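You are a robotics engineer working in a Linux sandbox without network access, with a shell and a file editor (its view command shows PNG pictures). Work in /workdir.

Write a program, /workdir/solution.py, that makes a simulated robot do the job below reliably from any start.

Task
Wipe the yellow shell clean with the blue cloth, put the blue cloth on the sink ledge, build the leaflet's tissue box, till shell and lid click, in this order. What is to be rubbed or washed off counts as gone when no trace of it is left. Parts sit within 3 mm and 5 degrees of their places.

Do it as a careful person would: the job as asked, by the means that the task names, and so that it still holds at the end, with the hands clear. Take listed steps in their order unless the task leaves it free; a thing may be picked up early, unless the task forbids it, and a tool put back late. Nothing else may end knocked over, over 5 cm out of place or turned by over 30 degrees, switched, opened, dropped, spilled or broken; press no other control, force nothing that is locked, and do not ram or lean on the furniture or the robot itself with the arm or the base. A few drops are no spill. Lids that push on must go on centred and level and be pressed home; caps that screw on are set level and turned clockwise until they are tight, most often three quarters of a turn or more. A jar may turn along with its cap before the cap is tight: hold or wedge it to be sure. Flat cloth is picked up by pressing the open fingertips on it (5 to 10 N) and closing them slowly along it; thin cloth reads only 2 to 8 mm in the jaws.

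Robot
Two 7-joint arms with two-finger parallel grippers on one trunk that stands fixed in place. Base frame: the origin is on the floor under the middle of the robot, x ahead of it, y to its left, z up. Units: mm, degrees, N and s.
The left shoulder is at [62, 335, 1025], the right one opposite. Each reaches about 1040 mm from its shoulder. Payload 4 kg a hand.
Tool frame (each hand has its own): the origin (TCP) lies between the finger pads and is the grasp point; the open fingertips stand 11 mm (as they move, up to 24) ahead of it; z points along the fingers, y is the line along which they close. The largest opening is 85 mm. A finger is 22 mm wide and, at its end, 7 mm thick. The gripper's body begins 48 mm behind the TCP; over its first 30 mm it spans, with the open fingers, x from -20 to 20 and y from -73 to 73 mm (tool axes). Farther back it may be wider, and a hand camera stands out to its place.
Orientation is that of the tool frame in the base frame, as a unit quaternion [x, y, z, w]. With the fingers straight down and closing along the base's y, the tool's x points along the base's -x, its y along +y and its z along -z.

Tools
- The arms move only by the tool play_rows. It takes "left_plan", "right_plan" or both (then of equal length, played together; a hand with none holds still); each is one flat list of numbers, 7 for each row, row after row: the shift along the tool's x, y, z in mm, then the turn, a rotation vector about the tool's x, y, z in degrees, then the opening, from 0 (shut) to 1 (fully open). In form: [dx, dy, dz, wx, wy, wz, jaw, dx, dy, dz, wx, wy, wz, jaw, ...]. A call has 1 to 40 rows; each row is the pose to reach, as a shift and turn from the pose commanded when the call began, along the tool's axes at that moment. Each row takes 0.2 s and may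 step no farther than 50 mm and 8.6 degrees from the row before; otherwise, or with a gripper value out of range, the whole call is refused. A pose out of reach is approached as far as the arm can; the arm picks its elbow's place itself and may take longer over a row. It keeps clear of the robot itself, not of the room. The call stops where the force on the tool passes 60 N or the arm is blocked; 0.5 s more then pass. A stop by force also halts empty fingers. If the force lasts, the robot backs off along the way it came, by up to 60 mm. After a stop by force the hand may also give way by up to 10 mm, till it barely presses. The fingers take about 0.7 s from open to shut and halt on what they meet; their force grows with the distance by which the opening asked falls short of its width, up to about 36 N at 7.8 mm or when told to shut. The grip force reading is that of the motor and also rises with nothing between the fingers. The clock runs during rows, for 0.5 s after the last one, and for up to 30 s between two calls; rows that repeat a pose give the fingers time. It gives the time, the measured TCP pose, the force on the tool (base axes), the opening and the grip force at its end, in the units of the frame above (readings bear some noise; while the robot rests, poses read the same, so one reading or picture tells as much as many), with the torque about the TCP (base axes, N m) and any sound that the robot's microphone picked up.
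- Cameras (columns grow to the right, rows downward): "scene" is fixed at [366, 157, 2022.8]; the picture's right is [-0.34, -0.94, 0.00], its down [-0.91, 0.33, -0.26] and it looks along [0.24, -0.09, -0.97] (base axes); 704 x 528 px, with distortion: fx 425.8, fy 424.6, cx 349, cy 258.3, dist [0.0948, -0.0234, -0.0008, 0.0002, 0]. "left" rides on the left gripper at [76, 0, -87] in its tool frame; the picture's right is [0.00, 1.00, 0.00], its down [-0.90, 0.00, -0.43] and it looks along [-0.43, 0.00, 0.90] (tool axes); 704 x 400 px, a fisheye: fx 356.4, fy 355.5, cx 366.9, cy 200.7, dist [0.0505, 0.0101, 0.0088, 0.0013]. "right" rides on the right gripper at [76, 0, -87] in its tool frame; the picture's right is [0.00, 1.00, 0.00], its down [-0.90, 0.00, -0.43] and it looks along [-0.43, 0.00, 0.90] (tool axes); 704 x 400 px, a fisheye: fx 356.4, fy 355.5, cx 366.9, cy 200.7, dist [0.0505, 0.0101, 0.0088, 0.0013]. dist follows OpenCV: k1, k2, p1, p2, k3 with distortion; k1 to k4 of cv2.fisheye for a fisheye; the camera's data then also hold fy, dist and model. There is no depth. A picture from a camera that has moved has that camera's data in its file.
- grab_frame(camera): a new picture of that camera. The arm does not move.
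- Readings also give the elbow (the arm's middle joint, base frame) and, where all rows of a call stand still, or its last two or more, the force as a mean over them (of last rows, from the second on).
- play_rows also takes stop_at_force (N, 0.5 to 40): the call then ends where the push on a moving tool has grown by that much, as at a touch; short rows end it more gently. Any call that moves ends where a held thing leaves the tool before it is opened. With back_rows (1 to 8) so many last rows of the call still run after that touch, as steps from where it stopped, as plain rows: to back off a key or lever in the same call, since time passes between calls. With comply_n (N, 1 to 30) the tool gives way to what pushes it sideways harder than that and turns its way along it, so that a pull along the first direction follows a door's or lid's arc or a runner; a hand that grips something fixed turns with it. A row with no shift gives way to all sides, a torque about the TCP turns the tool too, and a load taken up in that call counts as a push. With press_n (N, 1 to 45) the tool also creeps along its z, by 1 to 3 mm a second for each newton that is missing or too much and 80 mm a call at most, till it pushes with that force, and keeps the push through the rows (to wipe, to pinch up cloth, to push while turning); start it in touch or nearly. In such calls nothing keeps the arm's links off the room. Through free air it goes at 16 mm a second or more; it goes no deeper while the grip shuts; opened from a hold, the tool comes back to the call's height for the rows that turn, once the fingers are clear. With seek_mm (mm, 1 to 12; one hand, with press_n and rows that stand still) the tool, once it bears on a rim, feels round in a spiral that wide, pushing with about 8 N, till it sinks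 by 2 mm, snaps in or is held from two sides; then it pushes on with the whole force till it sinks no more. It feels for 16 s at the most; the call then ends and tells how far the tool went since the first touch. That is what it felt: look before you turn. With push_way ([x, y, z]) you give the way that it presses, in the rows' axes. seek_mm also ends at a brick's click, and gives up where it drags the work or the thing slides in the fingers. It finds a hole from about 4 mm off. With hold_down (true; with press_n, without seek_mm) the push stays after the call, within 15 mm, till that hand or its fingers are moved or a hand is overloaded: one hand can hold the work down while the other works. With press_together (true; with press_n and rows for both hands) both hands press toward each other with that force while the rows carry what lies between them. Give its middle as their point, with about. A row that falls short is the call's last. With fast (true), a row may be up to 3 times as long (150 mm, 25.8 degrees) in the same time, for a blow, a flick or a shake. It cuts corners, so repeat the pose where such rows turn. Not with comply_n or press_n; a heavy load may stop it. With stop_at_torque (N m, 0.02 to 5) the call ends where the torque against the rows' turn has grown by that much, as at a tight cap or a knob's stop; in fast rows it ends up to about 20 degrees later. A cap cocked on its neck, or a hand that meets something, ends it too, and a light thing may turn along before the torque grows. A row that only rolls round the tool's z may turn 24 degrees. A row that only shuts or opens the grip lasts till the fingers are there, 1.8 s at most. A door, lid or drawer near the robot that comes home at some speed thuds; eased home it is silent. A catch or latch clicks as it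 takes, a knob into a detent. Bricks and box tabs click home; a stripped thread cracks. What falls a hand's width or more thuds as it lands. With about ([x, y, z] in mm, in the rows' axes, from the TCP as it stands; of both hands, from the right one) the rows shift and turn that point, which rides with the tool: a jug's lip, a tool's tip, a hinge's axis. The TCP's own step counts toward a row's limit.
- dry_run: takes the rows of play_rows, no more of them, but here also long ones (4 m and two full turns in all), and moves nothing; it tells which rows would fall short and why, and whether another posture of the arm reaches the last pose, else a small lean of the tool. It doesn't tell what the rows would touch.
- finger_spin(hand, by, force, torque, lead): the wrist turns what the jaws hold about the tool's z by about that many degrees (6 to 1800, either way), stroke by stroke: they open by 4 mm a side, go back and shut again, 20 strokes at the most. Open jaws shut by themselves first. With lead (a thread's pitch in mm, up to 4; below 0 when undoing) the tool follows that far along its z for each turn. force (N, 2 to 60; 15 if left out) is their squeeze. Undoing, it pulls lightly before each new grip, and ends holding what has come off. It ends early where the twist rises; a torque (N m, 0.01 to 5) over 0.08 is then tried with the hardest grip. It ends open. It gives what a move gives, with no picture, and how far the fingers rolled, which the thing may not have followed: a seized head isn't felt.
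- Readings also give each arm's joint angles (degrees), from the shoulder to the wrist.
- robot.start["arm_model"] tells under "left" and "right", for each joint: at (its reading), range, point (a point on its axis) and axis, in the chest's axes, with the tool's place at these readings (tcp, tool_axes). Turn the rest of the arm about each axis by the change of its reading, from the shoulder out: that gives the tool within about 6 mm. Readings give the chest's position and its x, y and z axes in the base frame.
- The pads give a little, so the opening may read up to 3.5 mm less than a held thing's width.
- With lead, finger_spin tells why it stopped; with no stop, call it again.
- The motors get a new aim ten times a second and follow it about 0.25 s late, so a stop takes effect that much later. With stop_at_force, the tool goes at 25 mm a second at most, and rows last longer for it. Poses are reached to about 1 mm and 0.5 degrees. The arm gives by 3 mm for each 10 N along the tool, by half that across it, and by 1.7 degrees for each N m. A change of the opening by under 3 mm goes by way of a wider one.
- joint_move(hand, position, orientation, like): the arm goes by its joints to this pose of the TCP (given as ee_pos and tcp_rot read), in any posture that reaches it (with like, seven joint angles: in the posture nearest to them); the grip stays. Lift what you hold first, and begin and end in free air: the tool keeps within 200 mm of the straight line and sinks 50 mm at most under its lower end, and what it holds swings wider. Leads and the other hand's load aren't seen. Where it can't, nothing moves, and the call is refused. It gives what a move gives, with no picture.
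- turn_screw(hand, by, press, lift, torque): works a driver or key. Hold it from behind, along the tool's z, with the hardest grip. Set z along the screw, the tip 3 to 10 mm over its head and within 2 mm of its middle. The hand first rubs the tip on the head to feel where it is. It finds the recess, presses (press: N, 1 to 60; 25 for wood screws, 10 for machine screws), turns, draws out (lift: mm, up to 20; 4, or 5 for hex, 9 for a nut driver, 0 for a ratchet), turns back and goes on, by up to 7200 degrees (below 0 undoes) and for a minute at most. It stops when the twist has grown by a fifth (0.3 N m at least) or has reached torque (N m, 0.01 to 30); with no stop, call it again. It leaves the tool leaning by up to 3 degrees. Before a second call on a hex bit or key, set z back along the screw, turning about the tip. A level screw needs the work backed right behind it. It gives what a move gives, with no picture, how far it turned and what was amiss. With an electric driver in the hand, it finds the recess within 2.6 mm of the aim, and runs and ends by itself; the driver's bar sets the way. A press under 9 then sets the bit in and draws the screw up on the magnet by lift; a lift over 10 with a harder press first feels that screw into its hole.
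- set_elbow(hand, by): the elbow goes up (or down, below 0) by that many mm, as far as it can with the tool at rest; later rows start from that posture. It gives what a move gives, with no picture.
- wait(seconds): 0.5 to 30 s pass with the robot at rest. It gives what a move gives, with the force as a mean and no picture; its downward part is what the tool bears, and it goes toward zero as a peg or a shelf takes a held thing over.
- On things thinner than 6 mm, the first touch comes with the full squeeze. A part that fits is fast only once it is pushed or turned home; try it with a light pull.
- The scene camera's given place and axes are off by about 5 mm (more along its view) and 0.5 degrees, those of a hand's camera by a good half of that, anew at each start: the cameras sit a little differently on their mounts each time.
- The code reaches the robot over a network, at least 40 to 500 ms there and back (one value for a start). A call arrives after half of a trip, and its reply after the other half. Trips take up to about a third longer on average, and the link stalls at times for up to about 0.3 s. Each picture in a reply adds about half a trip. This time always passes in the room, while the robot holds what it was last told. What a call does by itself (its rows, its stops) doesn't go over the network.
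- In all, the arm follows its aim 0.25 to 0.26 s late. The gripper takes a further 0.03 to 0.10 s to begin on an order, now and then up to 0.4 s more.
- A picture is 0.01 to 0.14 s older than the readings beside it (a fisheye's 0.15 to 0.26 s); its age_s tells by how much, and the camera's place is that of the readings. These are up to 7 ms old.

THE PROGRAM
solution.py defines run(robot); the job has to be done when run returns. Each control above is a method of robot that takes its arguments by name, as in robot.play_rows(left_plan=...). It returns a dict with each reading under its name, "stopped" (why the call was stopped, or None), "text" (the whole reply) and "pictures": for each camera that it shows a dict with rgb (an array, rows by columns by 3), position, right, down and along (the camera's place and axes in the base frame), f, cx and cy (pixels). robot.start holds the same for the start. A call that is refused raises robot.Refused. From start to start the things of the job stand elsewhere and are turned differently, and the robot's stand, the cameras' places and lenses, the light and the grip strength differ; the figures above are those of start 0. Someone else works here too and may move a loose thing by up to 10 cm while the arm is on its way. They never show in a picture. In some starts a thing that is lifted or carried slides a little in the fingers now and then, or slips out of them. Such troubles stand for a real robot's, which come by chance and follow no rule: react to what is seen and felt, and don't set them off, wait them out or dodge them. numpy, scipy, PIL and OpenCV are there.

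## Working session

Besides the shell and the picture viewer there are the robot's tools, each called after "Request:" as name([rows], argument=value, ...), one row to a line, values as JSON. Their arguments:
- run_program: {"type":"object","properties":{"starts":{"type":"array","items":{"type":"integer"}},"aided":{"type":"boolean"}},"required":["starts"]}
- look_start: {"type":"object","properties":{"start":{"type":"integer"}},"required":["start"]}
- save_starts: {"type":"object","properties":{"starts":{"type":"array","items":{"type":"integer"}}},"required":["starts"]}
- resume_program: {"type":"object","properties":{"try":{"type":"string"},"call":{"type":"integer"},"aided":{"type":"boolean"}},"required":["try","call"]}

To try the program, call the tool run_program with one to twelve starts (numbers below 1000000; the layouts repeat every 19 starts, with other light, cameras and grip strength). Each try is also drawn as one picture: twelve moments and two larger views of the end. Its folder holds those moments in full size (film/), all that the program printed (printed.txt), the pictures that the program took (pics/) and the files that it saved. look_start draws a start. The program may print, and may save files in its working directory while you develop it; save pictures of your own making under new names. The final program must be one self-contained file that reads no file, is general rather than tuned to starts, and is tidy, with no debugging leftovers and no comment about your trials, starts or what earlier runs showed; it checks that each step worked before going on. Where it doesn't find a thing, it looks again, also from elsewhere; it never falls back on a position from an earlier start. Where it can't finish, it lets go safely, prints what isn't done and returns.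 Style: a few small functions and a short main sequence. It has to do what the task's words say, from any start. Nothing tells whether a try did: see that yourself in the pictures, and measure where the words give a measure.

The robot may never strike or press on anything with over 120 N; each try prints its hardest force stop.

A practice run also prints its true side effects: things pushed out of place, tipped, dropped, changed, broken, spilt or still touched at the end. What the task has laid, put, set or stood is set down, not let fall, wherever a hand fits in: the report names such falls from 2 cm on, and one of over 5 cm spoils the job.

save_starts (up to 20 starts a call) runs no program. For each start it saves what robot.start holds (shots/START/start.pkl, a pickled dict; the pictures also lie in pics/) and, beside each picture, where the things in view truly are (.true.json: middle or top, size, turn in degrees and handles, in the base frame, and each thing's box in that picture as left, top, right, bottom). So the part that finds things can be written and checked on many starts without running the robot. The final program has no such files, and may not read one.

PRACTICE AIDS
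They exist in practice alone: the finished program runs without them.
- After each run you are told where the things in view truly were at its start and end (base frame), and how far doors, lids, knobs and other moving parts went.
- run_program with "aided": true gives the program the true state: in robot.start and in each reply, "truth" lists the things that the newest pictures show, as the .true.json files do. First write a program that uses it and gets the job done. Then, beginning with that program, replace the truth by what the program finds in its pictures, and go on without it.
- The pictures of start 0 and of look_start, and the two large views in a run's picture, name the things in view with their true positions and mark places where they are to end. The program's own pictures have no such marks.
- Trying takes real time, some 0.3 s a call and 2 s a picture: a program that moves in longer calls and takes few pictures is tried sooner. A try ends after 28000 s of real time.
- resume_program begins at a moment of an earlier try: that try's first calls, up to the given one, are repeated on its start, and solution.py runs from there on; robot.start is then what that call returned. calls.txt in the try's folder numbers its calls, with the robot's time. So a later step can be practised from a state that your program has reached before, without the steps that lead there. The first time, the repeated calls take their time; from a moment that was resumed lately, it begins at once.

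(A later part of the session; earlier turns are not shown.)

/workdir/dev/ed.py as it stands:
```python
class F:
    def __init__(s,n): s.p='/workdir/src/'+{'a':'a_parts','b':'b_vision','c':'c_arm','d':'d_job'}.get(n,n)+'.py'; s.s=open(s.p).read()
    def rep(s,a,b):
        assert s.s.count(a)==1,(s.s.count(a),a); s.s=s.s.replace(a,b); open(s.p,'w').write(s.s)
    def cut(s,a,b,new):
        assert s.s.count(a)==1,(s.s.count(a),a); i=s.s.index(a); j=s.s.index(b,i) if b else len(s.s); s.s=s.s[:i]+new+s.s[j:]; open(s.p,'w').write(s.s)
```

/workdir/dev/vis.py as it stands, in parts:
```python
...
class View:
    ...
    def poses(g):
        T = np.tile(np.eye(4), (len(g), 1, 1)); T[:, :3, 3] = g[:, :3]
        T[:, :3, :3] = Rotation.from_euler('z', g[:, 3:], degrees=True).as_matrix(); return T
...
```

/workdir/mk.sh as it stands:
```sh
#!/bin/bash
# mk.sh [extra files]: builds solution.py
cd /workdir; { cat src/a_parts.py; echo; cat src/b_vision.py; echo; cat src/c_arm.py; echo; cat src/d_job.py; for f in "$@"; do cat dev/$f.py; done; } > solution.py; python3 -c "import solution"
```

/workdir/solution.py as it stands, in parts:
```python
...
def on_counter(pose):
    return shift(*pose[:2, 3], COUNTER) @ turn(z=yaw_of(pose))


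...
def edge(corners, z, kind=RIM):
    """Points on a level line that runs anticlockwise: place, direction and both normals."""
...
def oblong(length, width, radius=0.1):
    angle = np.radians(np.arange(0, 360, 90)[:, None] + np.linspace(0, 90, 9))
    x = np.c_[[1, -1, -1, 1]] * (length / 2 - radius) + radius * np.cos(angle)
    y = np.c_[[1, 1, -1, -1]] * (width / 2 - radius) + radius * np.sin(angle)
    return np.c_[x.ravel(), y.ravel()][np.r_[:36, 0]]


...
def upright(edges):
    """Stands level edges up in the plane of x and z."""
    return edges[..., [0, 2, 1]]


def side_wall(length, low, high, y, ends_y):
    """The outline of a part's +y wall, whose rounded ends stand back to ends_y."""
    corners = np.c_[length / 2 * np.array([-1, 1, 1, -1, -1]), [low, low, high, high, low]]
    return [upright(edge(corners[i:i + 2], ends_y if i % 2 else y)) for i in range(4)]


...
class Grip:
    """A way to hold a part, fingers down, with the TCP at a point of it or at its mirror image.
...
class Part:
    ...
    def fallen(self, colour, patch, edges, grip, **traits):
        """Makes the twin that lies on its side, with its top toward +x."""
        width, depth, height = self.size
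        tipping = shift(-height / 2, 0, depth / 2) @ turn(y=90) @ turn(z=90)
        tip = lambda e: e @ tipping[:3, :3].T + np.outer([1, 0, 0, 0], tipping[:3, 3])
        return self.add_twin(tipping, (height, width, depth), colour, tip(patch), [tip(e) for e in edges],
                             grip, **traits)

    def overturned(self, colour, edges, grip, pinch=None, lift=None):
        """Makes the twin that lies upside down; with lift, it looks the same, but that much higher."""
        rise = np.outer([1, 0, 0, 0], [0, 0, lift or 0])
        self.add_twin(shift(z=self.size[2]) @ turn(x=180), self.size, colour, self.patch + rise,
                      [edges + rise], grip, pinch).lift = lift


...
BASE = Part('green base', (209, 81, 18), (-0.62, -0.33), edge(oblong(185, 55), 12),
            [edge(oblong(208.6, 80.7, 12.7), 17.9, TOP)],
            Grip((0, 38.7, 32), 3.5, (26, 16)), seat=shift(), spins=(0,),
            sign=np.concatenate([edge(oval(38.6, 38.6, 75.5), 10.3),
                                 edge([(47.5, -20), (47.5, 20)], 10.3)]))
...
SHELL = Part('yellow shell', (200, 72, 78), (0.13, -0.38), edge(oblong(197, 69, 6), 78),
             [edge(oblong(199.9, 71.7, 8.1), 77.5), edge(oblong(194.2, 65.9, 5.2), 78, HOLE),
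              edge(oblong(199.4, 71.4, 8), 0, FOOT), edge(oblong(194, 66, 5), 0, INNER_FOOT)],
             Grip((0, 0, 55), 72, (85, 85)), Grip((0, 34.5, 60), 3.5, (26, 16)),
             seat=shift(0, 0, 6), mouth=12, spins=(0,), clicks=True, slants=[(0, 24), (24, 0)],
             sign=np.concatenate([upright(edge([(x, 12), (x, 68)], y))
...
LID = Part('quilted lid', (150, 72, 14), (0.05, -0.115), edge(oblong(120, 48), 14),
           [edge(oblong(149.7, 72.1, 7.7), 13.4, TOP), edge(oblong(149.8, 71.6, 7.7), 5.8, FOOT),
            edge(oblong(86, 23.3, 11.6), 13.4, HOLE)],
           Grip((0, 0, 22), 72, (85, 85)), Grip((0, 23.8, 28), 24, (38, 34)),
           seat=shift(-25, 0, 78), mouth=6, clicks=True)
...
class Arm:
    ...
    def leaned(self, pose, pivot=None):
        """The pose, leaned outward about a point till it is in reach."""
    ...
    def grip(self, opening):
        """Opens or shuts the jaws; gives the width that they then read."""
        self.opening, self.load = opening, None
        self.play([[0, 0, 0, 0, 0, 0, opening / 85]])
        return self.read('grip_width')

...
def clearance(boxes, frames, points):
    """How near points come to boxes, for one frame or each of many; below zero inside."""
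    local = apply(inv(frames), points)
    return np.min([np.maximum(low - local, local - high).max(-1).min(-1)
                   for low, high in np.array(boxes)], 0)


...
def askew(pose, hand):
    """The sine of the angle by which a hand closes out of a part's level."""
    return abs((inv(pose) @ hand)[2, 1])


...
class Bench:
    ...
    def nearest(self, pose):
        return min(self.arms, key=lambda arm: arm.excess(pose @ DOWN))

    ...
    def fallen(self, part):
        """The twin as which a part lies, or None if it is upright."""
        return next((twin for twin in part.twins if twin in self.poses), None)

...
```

```bash
cd /workdir; grep -n "PACK_PRINT\|starts = \[pose\]\|least = 0.77" src/*.py; ./mk.sh; wc -l solution.py; awk 'length>108{print FILENAME": "FNR": "length}' src/*.py; ls runs | tail -5; cat dev/harness.py | sed -n 1,130p
```

```text
src/a_parts.py:215:PACK_PRINT = [([(-62, 2.2), (62, 2.2)], 27.8), ([(-62, 50), (62, 50)], 27.8),
src/a_parts.py:256:            [upright(edge(*line)) for line in PACK_PRINT] + side_wall(135.4, 2.2, 50, 27.8, 24.6)[1::2],
src/b_vision.py:206:    least = 0.77 if part is PACK.twins[-1] else {PACK.name: 0.4, SHELL.name: 0.6}.get(part.name, 0)
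src/d_job.py:285:        starts = [pose] if part in PARTS else [pose, rough, on_counter(rough)]
1483 solution.py
src/a_parts.py: 258: 110
src/a_parts.py: 264: 111
src/d_job.py: 101: 111
src/d_job.py: 399: 112
030_start2
031_start114
031_start117
031_start120
031_start13


# ================= development harness
import pickle, time, traceback, functools
np.set_printoptions(suppress=True, linewidth=200, precision=1)
NAMES={'green box base':BASE,'slim tissue pack':PACK,'steel press frame':FRAME,'yellow shell':SHELL,'green divider':DIVIDER,'toothpick pot':POT,'quilted lid':LID}
class H: held=None; q=None; t=0; n=0; T={}; depth=0; views=[]; log=None; bench=None; w0=time.time(); heard=[]
def up(p): return next(q for q in PARTS if q.name==p.name)
def tname(p): return p.name+('' if p in PARTS else '_'*(1+up(p).twins.index(p)))
def P(*a): print('%6.1f #%d %s'%(H.t,H.n,' '*H.depth),*a,file=H.log,flush=True)
def tp(x):
    p=NAMES[x['name']]; return shift(*x['centre'][:2],x['centre'][2]-p.size[2]/2 if x['tilt']>0 else x['foot_top_z'][0])@turn(z=x['yaw']+90*(p is DIVIDER))
def truth(part):
    for n,p in NAMES.items():
        if p is part and n in H.T: return H.T[n]
def err(part,T):
    if part not in PARTS and T is not None and truth(up(part)): x=truth(up(part)); return 'derr %s %s tilt %.1f/%d'%((T@np.r_[0,0,part.size[2]/2,1])[:3]-x['centre'],brief(T),tilt_of(T),x['tilt'])
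    x=truth(part)
    if x is None or T is None: return 'at %s'%brief(T)
    D=inv(tp(x))@T; sym=360 if part.sign is not None else 180
    return 'err %s yaw %.1f tilt %.1f/%d'%(D[:3,3],0 if part is POT else (yaw_of(D)+sym/2)%sym-sym/2,tilt_of(T),x['tilt'])
def brief(a):
    if isinstance(a,(Part,)): return tname(a).split()[-1]
    if isinstance(a,Arm): return a.side[0].upper()
    if isinstance(a,np.ndarray) and a.shape==(4,4): return '(%.0f,%.0f,%.0f|%.0f)'%(*a[:3,3],yaw_of(a) if a[2,2]>0 else yaw_of(a@DOWN))
    if isinstance(a,np.ndarray): return 'arr%d'%len(a)
    if isinstance(a,(tuple,list)): return '['+' '.join(map(brief,a))+']' if len(a)<4 and not any(isinstance(v,View) for v in a) else '..'
    if isinstance(a,(float,np.floating)): return '%.1f'%a
    return '' if callable(a) or a is None else str(a)[:30]
class Spy:
    def __init__(s,r): s.r=r; s.start=r.start; s.Refused=r.Refused; s.take(r.start)
    def take(s,d):
        H.t=d.get('time_s',H.t)
        for x in d.get('truth',[]):
            o=H.T.get(x['name']); p=NAMES.get(x['name'])
            if o and p and H.bench:
                A=min(H.bench.arms,key=lambda a:norm(np.subtract(d.get(a.side+'_ee_pos',a.pose[:3,3]),x['centre'])))
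                if A.load and A.load is not CLOTH and A.load.name==p.name and p is H.held and A.side+'_tcp_rot' in d:
                    T=shift(*d[A.side+'_ee_pos']); T[:3,:3]=Rotation.from_quat(d[A.side+'_tcp_rot']).as_matrix(); q=(inv(T)@np.r_[x['centre'],1])[:3]
                    if H.q is not None and norm(q-H.q)>2.5: P('   ~SLID',brief(p),q-H.q,'tilt',x['tilt'],'tcp',brief(T),'w',d[A.side+'_grip_width'])
                    H.q=q
                elif norm(np.subtract(x['centre'],o['centre']))>(12 if p is H.held else 2.5) or abs(x['tilt']-o['tilt'])>5:
                    P('   ~MOVED',brief(p),o['centre'],'->',x['centre'],'yaw',o['yaw'],x['yaw'],'tilt',x['tilt'],'tcp',np.round(d.get(A.side+'_ee_pos',[])))
            H.T[x['name']]=x
        for l in d.get('text','').splitlines():
            if l.startswith('heard'): P('   ~',l[:80])
        st=d.get('stopped')
        if st and 'as much as was asked' not in st: P('   ~stop',st[:110])
    def __getattr__(s,k):
        def f(**kw):
            d=getattr(s.r,k)(**kw); H.n+=1; s.take(d); return d
        return f
def wrap(cls,name,after=None,before=True):
    f=getattr(cls,name)
    def g(self,*a,**k):
        if before: P(name,*map(brief,a)); H.depth+=1
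        try: r=f(self,*a,**k)
        except (Setback,GiveUp) as e:
            if not getattr(e,'told',0): P('!!',type(e).__name__,name,e,'w',[float(a.read('grip_width')) for a in H.bench.arms]); e.told=1
            raise
        finally: H.depth-=before
        if after:
            m=after(self,r,*a)
            if m: P(' =',name,m)
        return r
    setattr(cls,name,g)
def _look(arm,v,*a):
    v.n=H.n; H.views.append(dict(n=H.n,side=arm.side,tool=v.tool,opening=float(arm.read('grip_width')),mount=arm.camera.mount,white=arm.camera.white,truth=dict(H.T),
        poses={tname(p):T for p,T in H.bench.poses.items()}))
_ag=agreement
def agreement(part,views,pose):
    r=_ag(part,views,pose); H.heard=(H.heard+[round(float(r),2)])[-3:]; return r
def rel(part):
    x,b=truth(part),truth(BASE)
    if x and b: D=inv(tp(b)@part.seat)@tp(x); return 'true off seat %s yaw %.0f tilt %d'%(D[:3,3],(yaw_of(D)+90)%180-90,x['tilt'])
    return ''
def _init(b,r,*a): H.bench=b
wrap(Bench,'__init__',_init,False); wrap(Arm,'look',_look,False)
wrap(Bench,'spot',lambda b,r,s,*a:(lambda p:'%s %s %s ag %s'%(brief(p),r if not b.built else r*1,err(p,b.poses.get(p)) if r else '',[H.heard[-1]]))(b.fallen(s[0]) or s[0]),False)
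wrap(Bench,'calibrate',lambda b,r,arm:'%s ag %s'%(err(SHELL,b.poses[SHELL]),H.heard))
wrap(Bench,'locate',lambda b,r,arm,p,h:'%s %s ag %s'%(brief(p),err(p,r),H.heard[-2:]),False)
wrap(Bench,'inspect',lambda b,r,arm:'%s %s ag %s'%(brief(arm),err(BASE,b.poses[BASE]),H.heard[-1]),False)
wrap(Bench,'check_hold',lambda b,r,arm:'%s ag %s'%(err(arm.load,arm.pose@arm.held),H.heard[-1]),False)
wrap(Bench,'grasp',lambda b,r,arm,p,*a:setattr(H,'held',p) or setattr(H,'q',(inv(arm.pose)@np.r_[truth(p)['centre'],1])[:3] if truth(p) else None) or '%s w %.1f lean %.0f'%(brief(arm),arm.read('grip_width'),tilt_of(arm.pose@DOWN)),False)
wrap(Bench,'seated',lambda b,r,p:'%s ag %s %s'%(r,H.heard[-1],rel(p)),False)
wrap(Bench,'insert',lambda b,r,arm,p:rel(p) or 'ok',False)
wrap(Bench,'height_of',lambda b,r,*a:brief(r),False)
wrap(Bench,'marks',lambda b,r:'spin %.0f n %d %s'%(yaw_of(r[0]),len(r[1]),(r[1].min(0)[::2],r[1].max(0)[::2]) if len(r[1]) else ''),False)
wrap(Bench,'find_cloth',lambda b,r,*a:'%s true %s'%(brief(r),H.T.get('blue cloth',{}).get('centre')),False)
wrap(Bench,'take_cloth',lambda b,r:'w %.1f'%b.right.read('grip_width'),False)
wrap(Arm,'press',lambda arm,r,f:'%d z %.1f F %s'%(f,arm.pose[2,3],arm.read('wrist_force')),False)
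wrap(Arm,'feel',lambda arm,r,g,*a:r and 'touch %s short %.1f F %s'%(brief(arm.pose),distance(arm.pose,g),arm.read('wrist_force')),False)
for n in ('find','bring','present','rub','lay_cloth','place_base','fit_in','move_aside','let_go','hand_over','stage','mend_box'): wrap(Bench,n)
_run=run
def run(robot):
    H.log=open('log.txt','w')
    try: _run(Spy(robot))
    except Exception: P(traceback.format_exc()); print(traceback.format_exc()[-600:])
    finally:
        for p in PARTS[1:]: P('END',brief(p),rel(p))
        P('wall',time.time()-H.w0,'cpu',time.process_time()); pickle.dump(H.views,open('views.pkl','wb'))
```

```bash
cd /workdir/dev; cat > e38.py <<'E'
from ed import F
a=F('a')
a.rep('''SHELL.fallen((0.15, -0.53), upright(edge(oblong(170, 56) + (0, 39), 36)), side_wall(195.4, 0, 78, 35.5, 33.7),
             Grip((0, 48, 66), 78, (85, 85), 90), slants=[(24, 0)])
''','''SHELL.fallen((0.15, -0.53), upright(edge(oblong(170, 56) + (0, 39), 36)),
             side_wall(195.4, 0, 78, 35.5, 33.7), Grip((0, 48, 66), 78, (85, 85), 90), slants=[(24, 0)])
''')
a.rep('''LID.overturned(LID.colour, LID.edges, Grip((40, 0, 17), 72, (85, 85)), Grip((0, 23.8, 24), 24, (38, 34)), -5.8)
''','''LID.overturned(LID.colour, LID.edges, Grip((40, 0, 17), 72, (85, 85)),
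               Grip((0, 23.8, 24), 24, (38, 34)), -5.8)
''')
d=F('d')
d.rep('''        if part.name == SHELL.name and askew(pose, self.nearest(pose).leaned(pose @ part.grip.holds[0])) > 0.3:
            return False
''','''        hand = self.nearest(pose).leaned(pose @ part.grip.holds[0])
        if part.name == SHELL.name and askew(pose, hand) > 0.3:
            return False
''')
d.rep('''        return clearance([(-BASE.size / 2, BASE.size / 2)], self.poses[BASE], on_counter(pose)[None, :3, 3]) > 5
''','''        foot = on_counter(pose)[None, :3, 3]
        return clearance([(-BASE.size / 2, BASE.size / 2)], self.poses[BASE], foot) > 5
''')
E
python3 e38.py; cd ..; ./mk.sh; awk 'length>108{print FILENAME": "FNR": "length}' src/*.py; python3 -m pyflakes solution.py 2>&1 | head; rm -rf src_032pre; cp -r src src_032
```

```text
python3.13: No module named pyflakes
```

Request:
run_program(starts=[124,125,126,127,128,129,130,131,132,133,134,135])

```text
start 124: the program ran to its end; ended at 847 s after 439 calls; force stops 0; side effects: none; picture: runs/032_start124/film.png
truly, at the start (base frame, mm): blue cloth middle [494.0, -453.0, 856.0], its own corners [[445.0, -340.0, 851.0], [447.0, -358.0, 860.0], [461.0, -343.0, 857.0], [459.0, -348.0, 855.0]], 27% lying open; yellow shell middle [495.0, -4.0, 889.0], turned -86.0 degrees; sink ledge top [487.0, -485.0, 850.0], turned -90.0 degrees; green box base middle [675.0, -60.0, 859.0], turned -137.0 degrees; slim tissue pack middle [690.0, 150.0, 876.0], turned 64.0 degrees; steel press frame middle [492.0, 419.0, 880.0], turned -87.0 degrees; green divider middle [554.0, 295.0, 894.0], turned -87.0 degrees; toothpick pot middle [559.0, -233.0, 897.0], turned -78.0 degrees; quilted lid middle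 [590.0, 425.0, 879.0], turned -87.0 degrees
truly, at the end (base frame, mm): blue cloth middle [493.0, -517.0, 859.0], its own corners [[460.0, -411.0, 860.0], [458.0, -434.0, 883.0], [465.0, -410.0, 859.0], [459.0, -421.0, 861.0]], 25% lying open; yellow shell middle [571.0, 6.0, 895.0], turned 150.0 degrees; sink ledge top [487.0, -485.0, 850.0], turned -90.0 degrees; green box base middle [571.0, 6.0, 859.0], turned 150.0 degrees; slim tissue pack middle [593.0, -6.0, 882.0], turned -29.0 degrees; steel press frame middle [592.0, -6.0, 916.0], turned 150.0 degrees; green divider middle [526.0, 32.0, 891.0], turned 150.0 degrees; toothpick pot middle [506.0, 44.0, 903.0], turned -52.0 degrees; quilted lid middle [593.0, -7.0, 935.0], turned 150.0 degrees; pine parts board middle [594.0, 390.0, 861.0], turned -87.0 degrees
truly, parts that move: towel dispenser cover turns from 0 (shut) to 80 (open) degrees: 0 at the start, 0 to 0 on the way, 0 at the end; tap spout turns from 0 (shut) to 100 (open) degrees: 0 at the start, 0 to 0 on the way, 0 at the end; tap lever turns from 0 (shut) to 24 (open) degrees: -0 at the start, -0 to -0 on the way, -0 at the end

start 125: the program ran to its end; ended at 791 s after 442 calls; force stops 0; side effects: none; picture: runs/032_start125/film.png
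truly, at the start (base frame, mm): blue cloth middle [394.0, -403.0, 856.0], its own corners [[345.0, -290.0, 851.0], [347.0, -308.0, 860.0], [361.0, -293.0, 857.0], [359.0, -298.0, 855.0]], 27% lying open; yellow shell middle [445.0, -184.0, 889.0], turned 74.0 degrees; sink ledge top [387.0, -435.0, 850.0], turned -90.0 degrees; green box base middle [563.0, 34.0, 859.0], turned -4.0 degrees; slim tissue pack middle [609.0, 217.0, 876.0], turned -48.0 degrees; steel press frame middle [410.0, 490.0, 880.0], turned -90.0 degrees; green divider middle [465.0, 363.0, 894.0], turned -90.0 degrees; toothpick pot middle [566.0, -182.0, 897.0], turned 179.0 degrees; quilted lid middle [508.0, 490.0, 879.0], turned -90.0 degrees
truly, at the end (base frame, mm): blue cloth middle [387.0, -435.0, 867.0], its own corners [[328.0, -363.0, 857.0], [332.0, -385.0, 866.0], [344.0, -368.0, 863.0], [338.0, -375.0, 862.0]], 17% lying open; yellow shell middle [563.0, 33.0, 895.0], turned -4.0 degrees; sink ledge top [387.0, -435.0, 850.0], turned -90.0 degrees; green box base middle [563.0, 33.0, 859.0], turned -4.0 degrees; slim tissue pack middle [539.0, 34.0, 882.0], turned -4.0 degrees; steel press frame middle [539.0, 34.0, 916.0], turned 175.0 degrees; green divider middle [614.0, 29.0, 891.0], turned 176.0 degrees; toothpick pot middle [637.0, 27.0, 903.0], turned 168.0 degrees; quilted lid middle [538.0, 35.0, 935.0], turned 176.0 degrees; pine parts board middle [510.0, 455.0, 861.0], turned -90.0 degrees; sponge middle [705.0, 495.0, 866.0]; sink plug middle [660.0, 630.0, 873.0], turned -90.0 degrees
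truly, parts that move: towel dispenser cover turns from 0 (shut) to 80 (open) degrees: 0 at the start, 0 to 0 on the way, 0 at the end; soap pump slides from 0 (shut) to 14 (open) mm: -0 at the start, -0 to -0 on the way, -0 at the end; left top drawer slides from 0 (shut) to 400 (open) mm: 0 at the start, 0 to 0 on the way, 0 at the end

start 126: the program ran to its end; ended at 811 s after 431 calls; force stops 0; side effects: none; picture: runs/032_start126/film.png
truly, at the start (base frame, mm): blue cloth middle [394.0, -403.0, 856.0], its own corners [[345.0, -290.0, 851.0], [347.0, -308.0, 860.0], [361.0, -293.0, 857.0], [359.0, -298.0, 855.0]], 27% lying open; yellow shell middle [512.0, -93.0, 889.0], turned 143.0 degrees; sink ledge top [387.0, -435.0, 850.0], turned -90.0 degrees; green box base middle [429.0, 189.0, 859.0], turned -85.0 degrees; slim tissue pack middle [616.0, 297.0, 881.0], turned 138.0 degrees; steel press frame middle [410.0, 490.0, 880.0], turned -90.0 degrees; green divider middle [465.0, 363.0, 894.0], turned -90.0 degrees; toothpick pot middle [539.0, 129.0, 897.0], turned -17.0 degrees; quilted lid middle [508.0, 490.0, 879.0], turned -90.0 degrees; pine parts board middle [510.0, 455.0, 861.0], turned -90.0 degrees
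truly, at the end (base frame, mm): blue cloth middle [395.0, -429.0, 867.0], its own corners [[349.0, -358.0, 864.0], [354.0, -381.0, 889.0], [368.0, -366.0, 875.0], [359.0, -369.0, 873.0]], 16% lying open; yellow shell middle [474.0, 6.0, 895.0], turned -30.0 degrees; sink ledge top [387.0, -435.0, 850.0], turned -90.0 degrees; green box base middle [474.0, 6.0, 859.0], turned -30.0 degrees; slim tissue pack middle [455.0, 16.0, 882.0], turned 150.0 degrees; steel press frame middle [455.0, 16.0, 916.0], turned 150.0 degrees; green divider middle [520.0, -20.0, 891.0], turned 150.0 degrees; toothpick pot middle [540.0, -31.0, 903.0], turned -42.0 degrees; quilted lid middle [453.0, 18.0, 935.0], turned 150.0 degrees; pine parts board middle [510.0, 455.0, 861.0], turned -90.0 degrees; sponge middle [705.0, 495.0, 866.0]; sink plug middle [660.0, 630.0, 873.0], turned -90.0 degrees
truly, parts that move: towel dispenser cover turns from 0 (shut) to 80 (open) degrees: 0 at the start, 0 to 0 on the way, 0 at the end; soap pump slides from 0 (shut) to 14 (open) mm: -0 at the start, -0 to -0 on the way, -0 at the end

start 127: the program ran to its end; ended at 923 s after 461 calls; force stops 0; side effects: none; picture: runs/032_start127/film.png
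truly, at the start (base frame, mm): blue cloth middle [544.0, -403.0, 856.0], its own corners [[495.0, -290.0, 851.0], [497.0, -308.0, 860.0], [511.0, -293.0, 857.0], [509.0, -298.0, 855.0]], 27% lying open; yellow shell middle [539.0, 66.0, 889.0], turned 88.0 degrees; sink ledge top [537.0, -435.0, 850.0], turned -90.0 degrees; green box base middle [705.0, 62.0, 859.0], turned 43.0 degrees; slim tissue pack middle [804.0, 308.0, 881.0], turned 118.0 degrees; steel press frame middle [542.0, 465.0, 880.0], turned -90.0 degrees; green divider middle [596.0, 338.0, 894.0], turned -90.0 degrees; toothpick pot middle [709.0, -119.0, 897.0], turned -28.0 degrees; quilted lid middle [640.0, 465.0, 879.0], turned -90.0 degrees; pine parts board middle [641.0, 430.0, 861.0], turned -90.0 degrees
truly, at the end (base frame, mm): blue cloth middle [542.0, -421.0, 868.0], its own corners [[504.0, -345.0, 856.0], [494.0, -366.0, 877.0], [510.0, -352.0, 869.0], [510.0, -355.0, 865.0]], 17% lying open; yellow shell middle [622.0, 24.0, 895.0], turned 150.0 degrees; sink ledge top [537.0, -435.0, 850.0], turned -90.0 degrees; green box base middle [622.0, 24.0, 859.0], turned 150.0 degrees; slim tissue pack middle [643.0, 13.0, 882.0], turned 150.0 degrees; steel press frame middle [641.0, 13.0, 916.0], turned 150.0 degrees; green divider middle [577.0, 51.0, 891.0], turned -30.0 degrees; toothpick pot middle [557.0, 63.0, 903.0], turned -27.0 degrees; quilted lid middle [643.0, 12.0, 935.0], turned 150.0 degrees; pine parts board middle [641.0, 430.0, 861.0], turned -90.0 degrees
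truly, parts that move: towel dispenser cover turns from 0 (shut) to 80 (open) degrees: 0 at the start, 0 to 0 on the way, 0 at the end; soap pump slides from 0 (shut) to 14 (open) mm: -0 at the start, -0 to -0 on the way, -0 at the end

start 128: the program ran to its end; ended at 880 s after 459 calls; force stops 0; side effects: none; picture: runs/032_start128/film.png
truly, at the start (base frame, mm): blue cloth middle [444.0, -553.0, 856.0], its own corners [[395.0, -440.0, 851.0], [397.0, -458.0, 860.0], [411.0, -443.0, 857.0], [409.0, -448.0, 855.0]], 27% lying open; yellow shell middle [514.0, -117.0, 889.0], turned 100.0 degrees; sink ledge top [437.0, -585.0, 850.0], turned -90.0 degrees; green box base middle [690.0, -37.0, 859.0], turned 112.0 degrees; slim tissue pack middle [675.0, 143.0, 882.0], turned 17.0 degrees; steel press frame middle [440.0, 315.0, 880.0], turned -90.0 degrees; green divider middle [495.0, 188.0, 894.0], turned -90.0 degrees; toothpick pot middle [474.0, -346.0, 897.0], turned -176.0 degrees; quilted lid middle [538.0, 315.0, 879.0], turned -90.0 degrees; pine parts board middle [540.0, 280.0, 861.0], turned -90.0 degrees
truly, at the end (base frame, mm): blue cloth middle [436.0, -576.0, 868.0], its own corners [[386.0, -506.0, 857.0], [392.0, -525.0, 879.0], [405.0, -512.0, 866.0], [395.0, -517.0, 863.0]], 16% lying open; yellow shell middle [518.0, -157.0, 895.0], turned 15.0 degrees; sink ledge top [437.0, -585.0, 850.0], turned -90.0 degrees; green box base middle [518.0, -157.0, 859.0], turned 15.0 degrees; slim tissue pack middle [496.0, -163.0, 882.0], turned 14.0 degrees; steel press frame middle [495.0, -164.0, 916.0], turned 14.0 degrees; green divider middle [569.0, -145.0, 891.0], turned 15.0 degrees; toothpick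 pot middle [591.0, -138.0, 903.0], turned -173.0 degrees; quilted lid middle [494.0, -164.0, 935.0], turned 15.0 degrees; pine parts board middle [540.0, 280.0, 861.0], turned -90.0 degrees; sink plug middle [710.0, 480.0, 873.0], turned -90.0 degrees
truly, parts that move: towel dispenser cover turns from 0 (shut) to 80 (open) degrees: 0 at the start, 0 to 0 on the way, 0 at the end; soap pump slides from 0 (shut) to 14 (open) mm: -0 at the start, -0 to -0 on the way, -0 at the end

start 129: the program ran to its end; ended at 1001 s after 514 calls; force stops 0; side effects: none; picture: runs/032_start129/film.png
truly, at the start (base frame, mm): blue cloth middle [394.0, -503.0, 856.0], its own corners [[345.0, -390.0, 851.0], [347.0, -408.0, 860.0], [361.0, -393.0, 857.0], [359.0, -398.0, 855.0]], 27% lying open; yellow shell middle [667.0, -236.0, 889.0], turned 72.0 degrees; sink ledge top [387.0, -535.0, 850.0], turned -90.0 degrees; green box base middle [486.0, -109.0, 859.0], turned 114.0 degrees; slim tissue pack middle [510.0, 130.0, 876.0], turned 77.0 degrees; steel press frame middle [410.0, 390.0, 880.0], turned -90.0 degrees; green divider middle [465.0, 263.0, 894.0], turned -90.0 degrees; toothpick pot middle [496.0, -298.0, 897.0], turned -155.0 degrees; quilted lid middle [508.0, 390.0, 879.0], turned -90.0 degrees; pine parts board middle [510.0, 355.0, 861.0], turned -90.0 degrees
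truly, at the end (base frame, mm): blue cloth middle [390.0, -512.0, 867.0], its own corners [[348.0, -436.0, 853.0], [346.0, -459.0, 873.0], [362.0, -445.0, 863.0], [355.0, -448.0, 863.0]], 16% lying open; yellow shell middle [486.0, -109.0, 895.0], turned 114.0 degrees; sink ledge top [387.0, -535.0, 850.0], turned -90.0 degrees; green box base middle [486.0, -109.0, 859.0], turned 114.0 degrees; slim tissue pack middle [496.0, -131.0, 882.0], turned 115.0 degrees; steel press frame middle [496.0, -130.0, 916.0], turned 115.0 degrees; green divider middle [464.0, -62.0, 891.0], turned -66.0 degrees; toothpick pot middle [455.0, -41.0, 903.0], turned 174.0 degrees; quilted lid middle [496.0, -132.0, 935.0], turned 114.0 degrees; pine parts board middle [510.0, 355.0, 861.0], turned -90.0 degrees; sink plug middle [660.0, 530.0, 873.0], turned -90.0 degrees; sponge middle [705.0, 395.0, 866.0]
truly, parts that move: towel dispenser cover turns from 0 (shut) to 80 (open) degrees: 0 at the start, 0 to 0 on the way, 0 at the end; soap pump slides from 0 (shut) to 14 (open) mm: -0 at the start, -0 to -0 on the way, -0 at the end; left top drawer slides from 0 (shut) to 400 (open) mm: 0 at the start, 0 to 0 on the way, 0 at the end
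yellow shell: it is not where it was; trying again
quilted lid: it slipped out of the fingers; trying again

start 130: the program ran to its end; ended at 798 s after 423 calls; force stops 0; side effects: none; picture: runs/032_start130/film.png
truly, at the start (base frame, mm): blue cloth middle [444.0, -353.0, 856.0], its own corners [[395.0, -240.0, 851.0], [397.0, -258.0, 860.0], [411.0, -243.0, 857.0], [409.0, -248.0, 855.0]], 27% lying open; yellow shell middle [566.0, -107.0, 889.0], turned 85.0 degrees; sink ledge top [437.0, -385.0, 850.0], turned -90.0 degrees; green box base middle [617.0, 170.0, 859.0], turned 142.0 degrees; slim tissue pack middle [646.0, 536.0, 884.0], turned -85.0 degrees; steel press frame middle [447.0, 518.0, 880.0], turned -85.0 degrees; green divider middle [513.0, 397.0, 894.0], turned -85.0 degrees; toothpick pot middle [435.0, 104.0, 897.0], turned -118.0 degrees; quilted lid middle [544.0, 527.0, 879.0], turned -85.0 degrees; pine parts board middle [549.0, 492.0, 861.0], turned -85.0 degrees
truly, at the end (base frame, mm): blue cloth middle [446.0, -415.0, 860.0], its own corners [[407.0, -307.0, 855.0], [408.0, -331.0, 875.0], [422.0, -315.0, 872.0], [413.0, -322.0, 869.0]], 24% lying open; yellow shell middle [618.0, 172.0, 895.0], turned 142.0 degrees; sink ledge top [437.0, -385.0, 850.0], turned -90.0 degrees; green box base middle [618.0, 172.0, 859.0], turned 142.0 degrees; slim tissue pack middle [638.0, 156.0, 882.0], turned 142.0 degrees; steel press frame middle [637.0, 157.0, 916.0], turned 142.0 degrees; green divider middle [578.0, 204.0, 891.0], turned -38.0 degrees; toothpick pot middle [559.0, 218.0, 903.0], turned -61.0 degrees; quilted lid middle [638.0, 156.0, 935.0], turned 142.0 degrees; pine parts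 board middle [549.0, 493.0, 861.0], turned -85.0 degrees
truly, parts that move: towel dispenser cover turns from 0 (shut) to 80 (open) degrees: 0 at the start, 0 to 0 on the way, 0 at the end; soap pump slides from 0 (shut) to 14 (open) mm: -0 at the start, -0 to -0 on the way, -0 at the end

start 131: the program ran to its end; ended at 1039 s after 515 calls; force stops 0; side effects: none; picture: runs/032_start131/film.png
truly, at the start (base frame, mm): blue cloth middle [494.0, -503.0, 856.0], its own corners [[445.0, -390.0, 851.0], [447.0, -408.0, 860.0], [461.0, -393.0, 857.0], [459.0, -398.0, 855.0]], 27% lying open; yellow shell middle [589.0, -219.0, 889.0], turned 90.0 degrees; sink ledge top [487.0, -535.0, 850.0], turned -90.0 degrees; green box base middle [602.0, 24.0, 859.0], turned -83.0 degrees; slim tissue pack middle [721.0, 233.0, 884.0], turned -12.0 degrees; steel press frame middle [510.0, 390.0, 880.0], turned -90.0 degrees; green divider middle [565.0, 263.0, 894.0], turned -90.0 degrees; toothpick pot middle [696.0, -182.0, 897.0], turned -131.0 degrees; quilted lid middle [608.0, 390.0, 879.0], turned -90.0 degrees
truly, at the end (base frame, mm): blue cloth middle [494.0, -538.0, 867.0], its own corners [[450.0, -455.0, 856.0], [458.0, -487.0, 879.0], [463.0, -462.0, 862.0], [457.0, -467.0, 861.0]], 18% lying open; yellow shell middle [576.0, 15.0, 895.0], turned -90.0 degrees; sink ledge top [487.0, -535.0, 850.0], turned -90.0 degrees; green box base middle [576.0, 15.0, 859.0], turned -90.0 degrees; slim tissue pack middle [576.0, 39.0, 882.0], turned -90.0 degrees; steel press frame middle [576.0, 38.0, 916.0], turned 90.0 degrees; green divider middle [575.0, -37.0, 891.0], turned -90.0 degrees; toothpick pot middle [576.0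, -61.0, 903.0], turned -11.0 degrees; quilted lid middle [576.0, 40.0, 935.0], turned 90.0 degrees; pine parts board middle [610.0, 355.0, 861.0], turned -90.0 degrees
truly, parts that move: towel dispenser cover turns from 0 (shut) to 80 (open) degrees: 0 at the start, 0 to 0 on the way, 0 at the end; soap pump slides from 0 (shut) to 14 (open) mm: -0 at the start, -0 to -0 on the way, -0 at the end; left top drawer slides from 0 (shut) to 400 (open) mm: 0 at the start, 0 to 0 on the way, 0 at the end
yellow shell: it is not where it was; trying again

start 132: the program ran to its end; ended at 853 s after 450 calls; force stops 0; side effects: none; picture: runs/032_start132/film.png
truly, at the start (base frame, mm): blue cloth middle [544.0, -353.0, 856.0], its own corners [[495.0, -240.0, 851.0], [497.0, -258.0, 860.0], [511.0, -243.0, 857.0], [509.0, -248.0, 855.0]], 27% lying open; yellow shell middle [627.0, -132.0, 889.0], turned -7.0 degrees; sink ledge top [537.0, -385.0, 850.0], turned -90.0 degrees; green box base middle [685.0, -3.0, 859.0], turned 12.0 degrees; slim tissue pack middle [798.0, 267.0, 876.0], turned -29.0 degrees; steel press frame middle [560.0, 540.0, 880.0], turned -90.0 degrees; green divider middle [615.0, 413.0, 894.0], turned -90.0 degrees; toothpick pot middle [681.0, 172.0, 897.0], turned -151.0 degrees; quilted lid middle [658.0, 540.0, 879.0], turned -90.0 degrees; pine parts board middle [660.0, 505.0, 861.0], turned -90.0 degrees
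truly, at the end (base frame, mm): blue cloth middle [548.0, -419.0, 859.0], its own corners [[506.0, -309.0, 861.0], [502.0, -333.0, 874.0], [516.0, -315.0, 871.0], [511.0, -324.0, 865.0]], 26% lying open; yellow shell middle [626.0, 30.0, 895.0], turned 150.0 degrees; sink ledge top [537.0, -385.0, 850.0], turned -90.0 degrees; green box base middle [626.0, 30.0, 859.0], turned 150.0 degrees; slim tissue pack middle [645.0, 19.0, 882.0], turned -30.0 degrees; steel press frame middle [646.0, 19.0, 916.0], turned 150.0 degrees; green divider middle [581.0, 56.0, 891.0], turned -30.0 degrees; toothpick pot middle [561.0, 69.0, 903.0], turned -98.0 degrees; quilted lid middle [648.0, 18.0, 935.0], turned 150.0 degrees; pine parts board middle [660.0, 505.0, 861.0], turned -90.0 degrees
truly, parts that move: towel dispenser cover turns from 0 (shut) to 80 (open) degrees: 0 at the start, 0 to 0 on the way, 0 at the end; soap pump slides from 0 (shut) to 14 (open) mm: -0 at the start, -0 to -0 on the way, -0 at the end
yellow shell: it is not where it was; trying again

start 133: the program ran to its end; ended at 858 s after 475 calls; force stops 0; side effects: none; picture: runs/032_start133/film.png
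truly, at the start (base frame, mm): blue cloth middle [544.0, -503.0, 856.0], its own corners [[495.0, -390.0, 851.0], [497.0, -408.0, 860.0], [511.0, -393.0, 857.0], [509.0, -398.0, 855.0]], 27% lying open; yellow shell middle [713.0, -266.0, 889.0], turned -162.0 degrees; sink ledge top [537.0, -535.0, 850.0], turned -90.0 degrees; green box base middle [759.0, -96.0, 859.0], turned 157.0 degrees; slim tissue pack middle [676.0, 114.0, 876.0], turned -15.0 degrees; steel press frame middle [550.0, 381.0, 880.0], turned -89.0 degrees; green divider middle [607.0, 255.0, 894.0], turned -89.0 degrees; toothpick pot middle [555.0, -155.0, 897.0], turned -89.0 degrees; quilted lid middle [648.0, 383.0, 879.0], turned -89.0 degrees; pine parts board middle [650.0, 348.0, 861.0], turned -89.0 degrees; sink plug middle [810.0, 530.0, 873.0], turned -90.0 degrees; dish brush middle [815.0, 715.0, 870.0], turned -85.0 degrees
truly, at the end (base frame, mm): blue cloth middle [544.0, -526.0, 865.0], its own corners [[505.0, -448.0, 863.0], [504.0, -471.0, 886.0], [516.0, -455.0, 870.0], [511.0, -460.0, 871.0]], 17% lying open; yellow shell middle [607.0, -5.0, 895.0], turned -180.0 degrees; sink ledge top [537.0, -535.0, 850.0], turned -90.0 degrees; green box base middle [607.0, -5.0, 859.0], turned -180.0 degrees; slim tissue pack middle [629.0, -4.0, 882.0], turned 0.0 degrees; steel press frame middle [631.0, -4.0, 916.0], turned -180.0 degrees; green divider middle [555.0, -5.0, 891.0], turned -180.0 degrees; toothpick pot middle [532.0, -6.0, 903.0], turned -57.0 degrees; quilted lid middle [632.0, -5.0, 935.0], turned -180.0 degrees; pine parts board middle [650.0, 348.0, 861.0], turned -89.0 degrees
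truly, parts that move: tap spout turns from 0 (shut) to 100 (open) degrees: 0 at the start, 0 to 0 on the way, 0 at the end

start 134: the program ran to its end; ended at 841 s after 455 calls; force stops 0; side effects: none; picture: runs/032_start134/film.png
truly, at the start (base frame, mm): blue cloth middle [494.0, -553.0, 856.0], its own corners [[445.0, -440.0, 851.0], [447.0, -458.0, 860.0], [461.0, -443.0, 857.0], [459.0, -448.0, 855.0]], 27% lying open; yellow shell middle [528.0, -256.0, 889.0], turned -101.0 degrees; sink ledge top [487.0, -585.0, 850.0], turned -90.0 degrees; green box base middle [733.0, -303.0, 859.0], turned -91.0 degrees; slim tissue pack middle [711.0, 59.0, 876.0], turned -118.0 degrees; steel press frame middle [510.0, 340.0, 880.0], turned -90.0 degrees; green divider middle [565.0, 213.0, 894.0], turned -90.0 degrees; toothpick pot middle [641.0, -300.0, 897.0], turned -60.0 degrees; quilted lid middle [608.0, 340.0, 879.0], turned -90.0 degrees; pine parts board middle [610.0, 305.0, 861.0], turned -90.0 degrees; tissue box leaflet middle [928.0, 61.0, 983.0], turned -88.0 degrees
truly, at the end (base frame, mm): blue cloth middle [492.0, -569.0, 868.0], its own corners [[445.0, -500.0, 860.0], [452.0, -518.0, 886.0], [462.0, -503.0, 877.0], [461.0, -505.0, 870.0]], 15% lying open; yellow shell middle [555.0, 104.0, 895.0], turned -180.0 degrees; sink ledge top [487.0, -585.0, 850.0], turned -90.0 degrees; green box base middle [555.0, 104.0, 859.0], turned -180.0 degrees; slim tissue pack middle [580.0, 104.0, 882.0], turned -180.0 degrees; steel press frame middle [578.0, 104.0, 916.0], turned 180.0 degrees; green divider middle [504.0, 103.0, 891.0], turned -180.0 degrees; toothpick pot middle [480.0, 105.0, 903.0],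 turned -11.0 degrees; quilted lid middle [580.0, 104.0, 935.0], turned 180.0 degrees; pine parts board middle [610.0, 305.0, 861.0], turned -90.0 degrees
truly, parts that move: towel dispenser cover turns from 0 (shut) to 80 (open) degrees: 0 at the start, 0 to 0 on the way, 0 at the end; soap pump slides from 0 (shut) to 14 (open) mm: -0 at the start, -0 to -0 on the way, -0 at the end

start 135: the program ran to its end; ended at 1159 s after 542 calls; force stops 0; side effects: none; picture: runs/032_start135/film.png
truly, at the start (base frame, mm): blue cloth middle [444.0, -503.0, 856.0], its own corners [[395.0, -390.0, 851.0], [397.0, -408.0, 860.0], [411.0, -393.0, 857.0], [409.0, -398.0, 855.0]], 27% lying open; yellow shell middle [493.0, -199.0, 889.0], turned 94.0 degrees; sink ledge top [437.0, -535.0, 850.0], turned -90.0 degrees; green box base middle [737.0, -251.0, 859.0], turned 64.0 degrees; slim tissue pack middle [535.0, 71.0, 876.0], turned 125.0 degrees; steel press frame middle [447.0, 333.0, 880.0], turned -90.0 degrees; green divider middle [502.0, 206.0, 894.0], turned -90.0 degrees; toothpick pot middle [594.0, -80.0, 897.0], turned -123.0 degrees; quilted lid middle [545.0, 333.0, 879.0], turned -90.0 degrees; pine parts board middle [547.0, 298.0, 861.0], turned -90.0 degrees
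truly, at the end (base frame, mm): blue cloth middle [443.0, -525.0, 869.0], its own corners [[411.0, -494.0, 851.0], [415.0, -481.0, 910.0], [419.0, -458.0, 893.0], [410.0, -462.0, 870.0]], 15% lying open; yellow shell middle [448.0, -30.0, 895.0], turned -89.0 degrees; sink ledge top [437.0, -535.0, 850.0], turned -90.0 degrees; green box base middle [448.0, -30.0, 859.0], turned -89.0 degrees; slim tissue pack middle [448.0, -7.0, 882.0], turned 91.0 degrees; steel press frame middle [448.0, -7.0, 916.0], turned 91.0 degrees; green divider middle [448.0, -82.0, 891.0], turned -89.0 degrees; toothpick pot middle [448.0, -106.0, 903.0], turned 0.0 degrees; quilted lid middle [447.0, -5.0, 935.0], turned 91.0 degrees; pine parts board middle [547.0, 298.0, 861.0], turned -90.0 degrees; sink plug middle [710.0, 530.0, 873.0], turned -90.0 degrees
green base: it slipped out of the fingers; trying again
quilted lid: it slipped out of the fingers; trying again
```

```bash
cd /workdir; cmp solution.py <(cat src_032/a_parts.py; echo; cat src_032/b_vision.py; echo; cat src_032/c_arm.py; echo; cat src_032/d_job.py) && echo same; ls runs/032_start124 runs/032_start124/film; cat runs/032_start124/printed.txt | head; cat > dev/chk.py <<'E'
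import numpy as np
# base, then pack, frame, shell, divider, pot, lid as x, y, z, yaw
R={124:[(571,6,859,150),(593,-6,882,-29),(592,-6,916,150),(571,6,895,150),(526,32,891,150),(506,44,903,0),(593,-7,935,150)],
125:[(563,33,859,-4),(539,34,882,-4),(539,34,916,175),(563,33,895,-4),(614,29,891,176),(637,27,903,0),(538,35,935,176)],
126:[(474,6,859,-30),(455,16,882,150),(455,16,916,150),(474,6,895,-30),(520,-20,891,150),(540,-31,903,0),(453,18,935,150)],
127:[(622,24,859,150),(643,13,882,150),(641,13,916,150),(622,24,895,150),(577,51,891,-30),(557,63,903,0),(643,12,935,150)],
128:[(518,-157,859,15),(496,-163,882,14),(495,-164,916,14),(518,-157,895,15),(569,-145,891,15),(591,-138,903,0),(494,-164,935,15)],
129:[(486,-109,859,114),(496,-131,882,115),(496,-130,916,115),(486,-109,895,114),(464,-62,891,-66),(455,-41,903,0),(496,-132,935,114)],
130:[(618,172,859,142),(638,156,882,142),(637,157,916,142),(618,172,895,142),(578,204,891,-38),(559,218,903,0),(638,156,935,142)],
131:[(576,15,859,-90),(576,39,882,-90),(576,38,916,90),(576,15,895,-90),(575,-37,891,-90),(576,-61,903,0),(576,40,935,90)],
132:[(626,30,859,150),(645,19,882,-30),(646,19,916,150),(626,30,895,150),(581,56,891,-30),(561,69,903,0),(648,18,935,150)],
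133:[(607,-5,859,-180),(629,-4,882,0),(631,-4,916,-180),(607,-5,895,-180),(555,-5,891,-180),(532,-6,903,0),(632,-5,935,-180)],
134:[(555,104,859,-180),(580,104,882,-180),(578,104,916,180),(555,104,895,-180),(504,103,891,-180),(480,105,903,0),(580,104,935,180)],
135:[(448,-30,859,-89),(448,-7,882,91),(448,-7,916,91),(448,-30,895,-89),(448,-82,891,-89),(448,-106,903,0),(447,-5,935,91)]}
S=[(-23.3,882),(-23.3,916),(0,895),(51.8,891),(75.5,903),(-25,935)]
for k,r in R.items():
    b=np.array(r[0],float); a=np.radians(b[3]); u=np.array([np.cos(a),np.sin(a)])
    print(k,[ (round(float(np.linalg.norm(np.r_[np.array(p[:2])-b[:2]-u*s[0],p[2]-s[1]])),1), 0 if i==4 else int((p[3]-b[3]+90)%180-90)) for i,(p,s) in enumerate(zip(r[1:],S))])
E
python3 dev/chk.py
```

```text
same
runs/032_start124:
calls.txt
film
film.png
pics
printed.txt
solution.py

runs/032_start124/film:
00_0s.png
01_28s.png
02_68s.png
03_94s.png
04_143s.png
05_205s.png
06_262s.png
07_373s.png
08_465s.png
09_573s.png
10_785s.png
11_847s.png
124 [(1.9, 1), (0.9, 0), (0.0, 0), (0.2, 0), (0.5, 0), (0.6, 0)]
125 [(1.0, 0), (1.0, -1), (0.0, 0), (0.8, 0), (1.5, 0), (0.3, 0)]
126 [(2.0, 0), (2.0, 0), (0.0, 0), (1.1, 0), (1.0, 0), (0.8, 0)]
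127 [(1.0, 0), (1.3, 0), (0.0, 0), (1.1, 0), (1.3, 0), (0.8, 0)]
128 [(0.5, -1), (1.1, -1), (0.0, 0), (1.7, 0), (0.5, 0), (0.5, 0)]
129 [(0.9, 1), (0.6, 1), (0.0, 0), (1.0, 0), (1.0, 0), (0.2, 0)]
130 [(2.3, 0), (0.9, 0), (0.0, 0), (0.8, 0), (0.7, 0), (0.7, 0)]
131 [(0.7, 0), (0.3, 0), (0.0, 0), (1.0, 0), (0.5, 0), (0.0, 0)]
132 [(1.3, 0), (0.7, 0), (0.0, 0), (0.2, 0), (1.3, 0), (0.6, 0)]
133 [(1.6, 0), (1.2, 0), (0.0, 0), (0.2, 0), (1.1, 0), (0.0, 0)]
134 [(1.7, 0), (0.3, 0), (0.0, 0), (1.3, 0), (1.1, 0), (0.0, 0)]
135 [(0.5, 0), (0.5, 0), (0.0, 0), (0.9, 0), (1.4, 0), (0.6, 0)]
```

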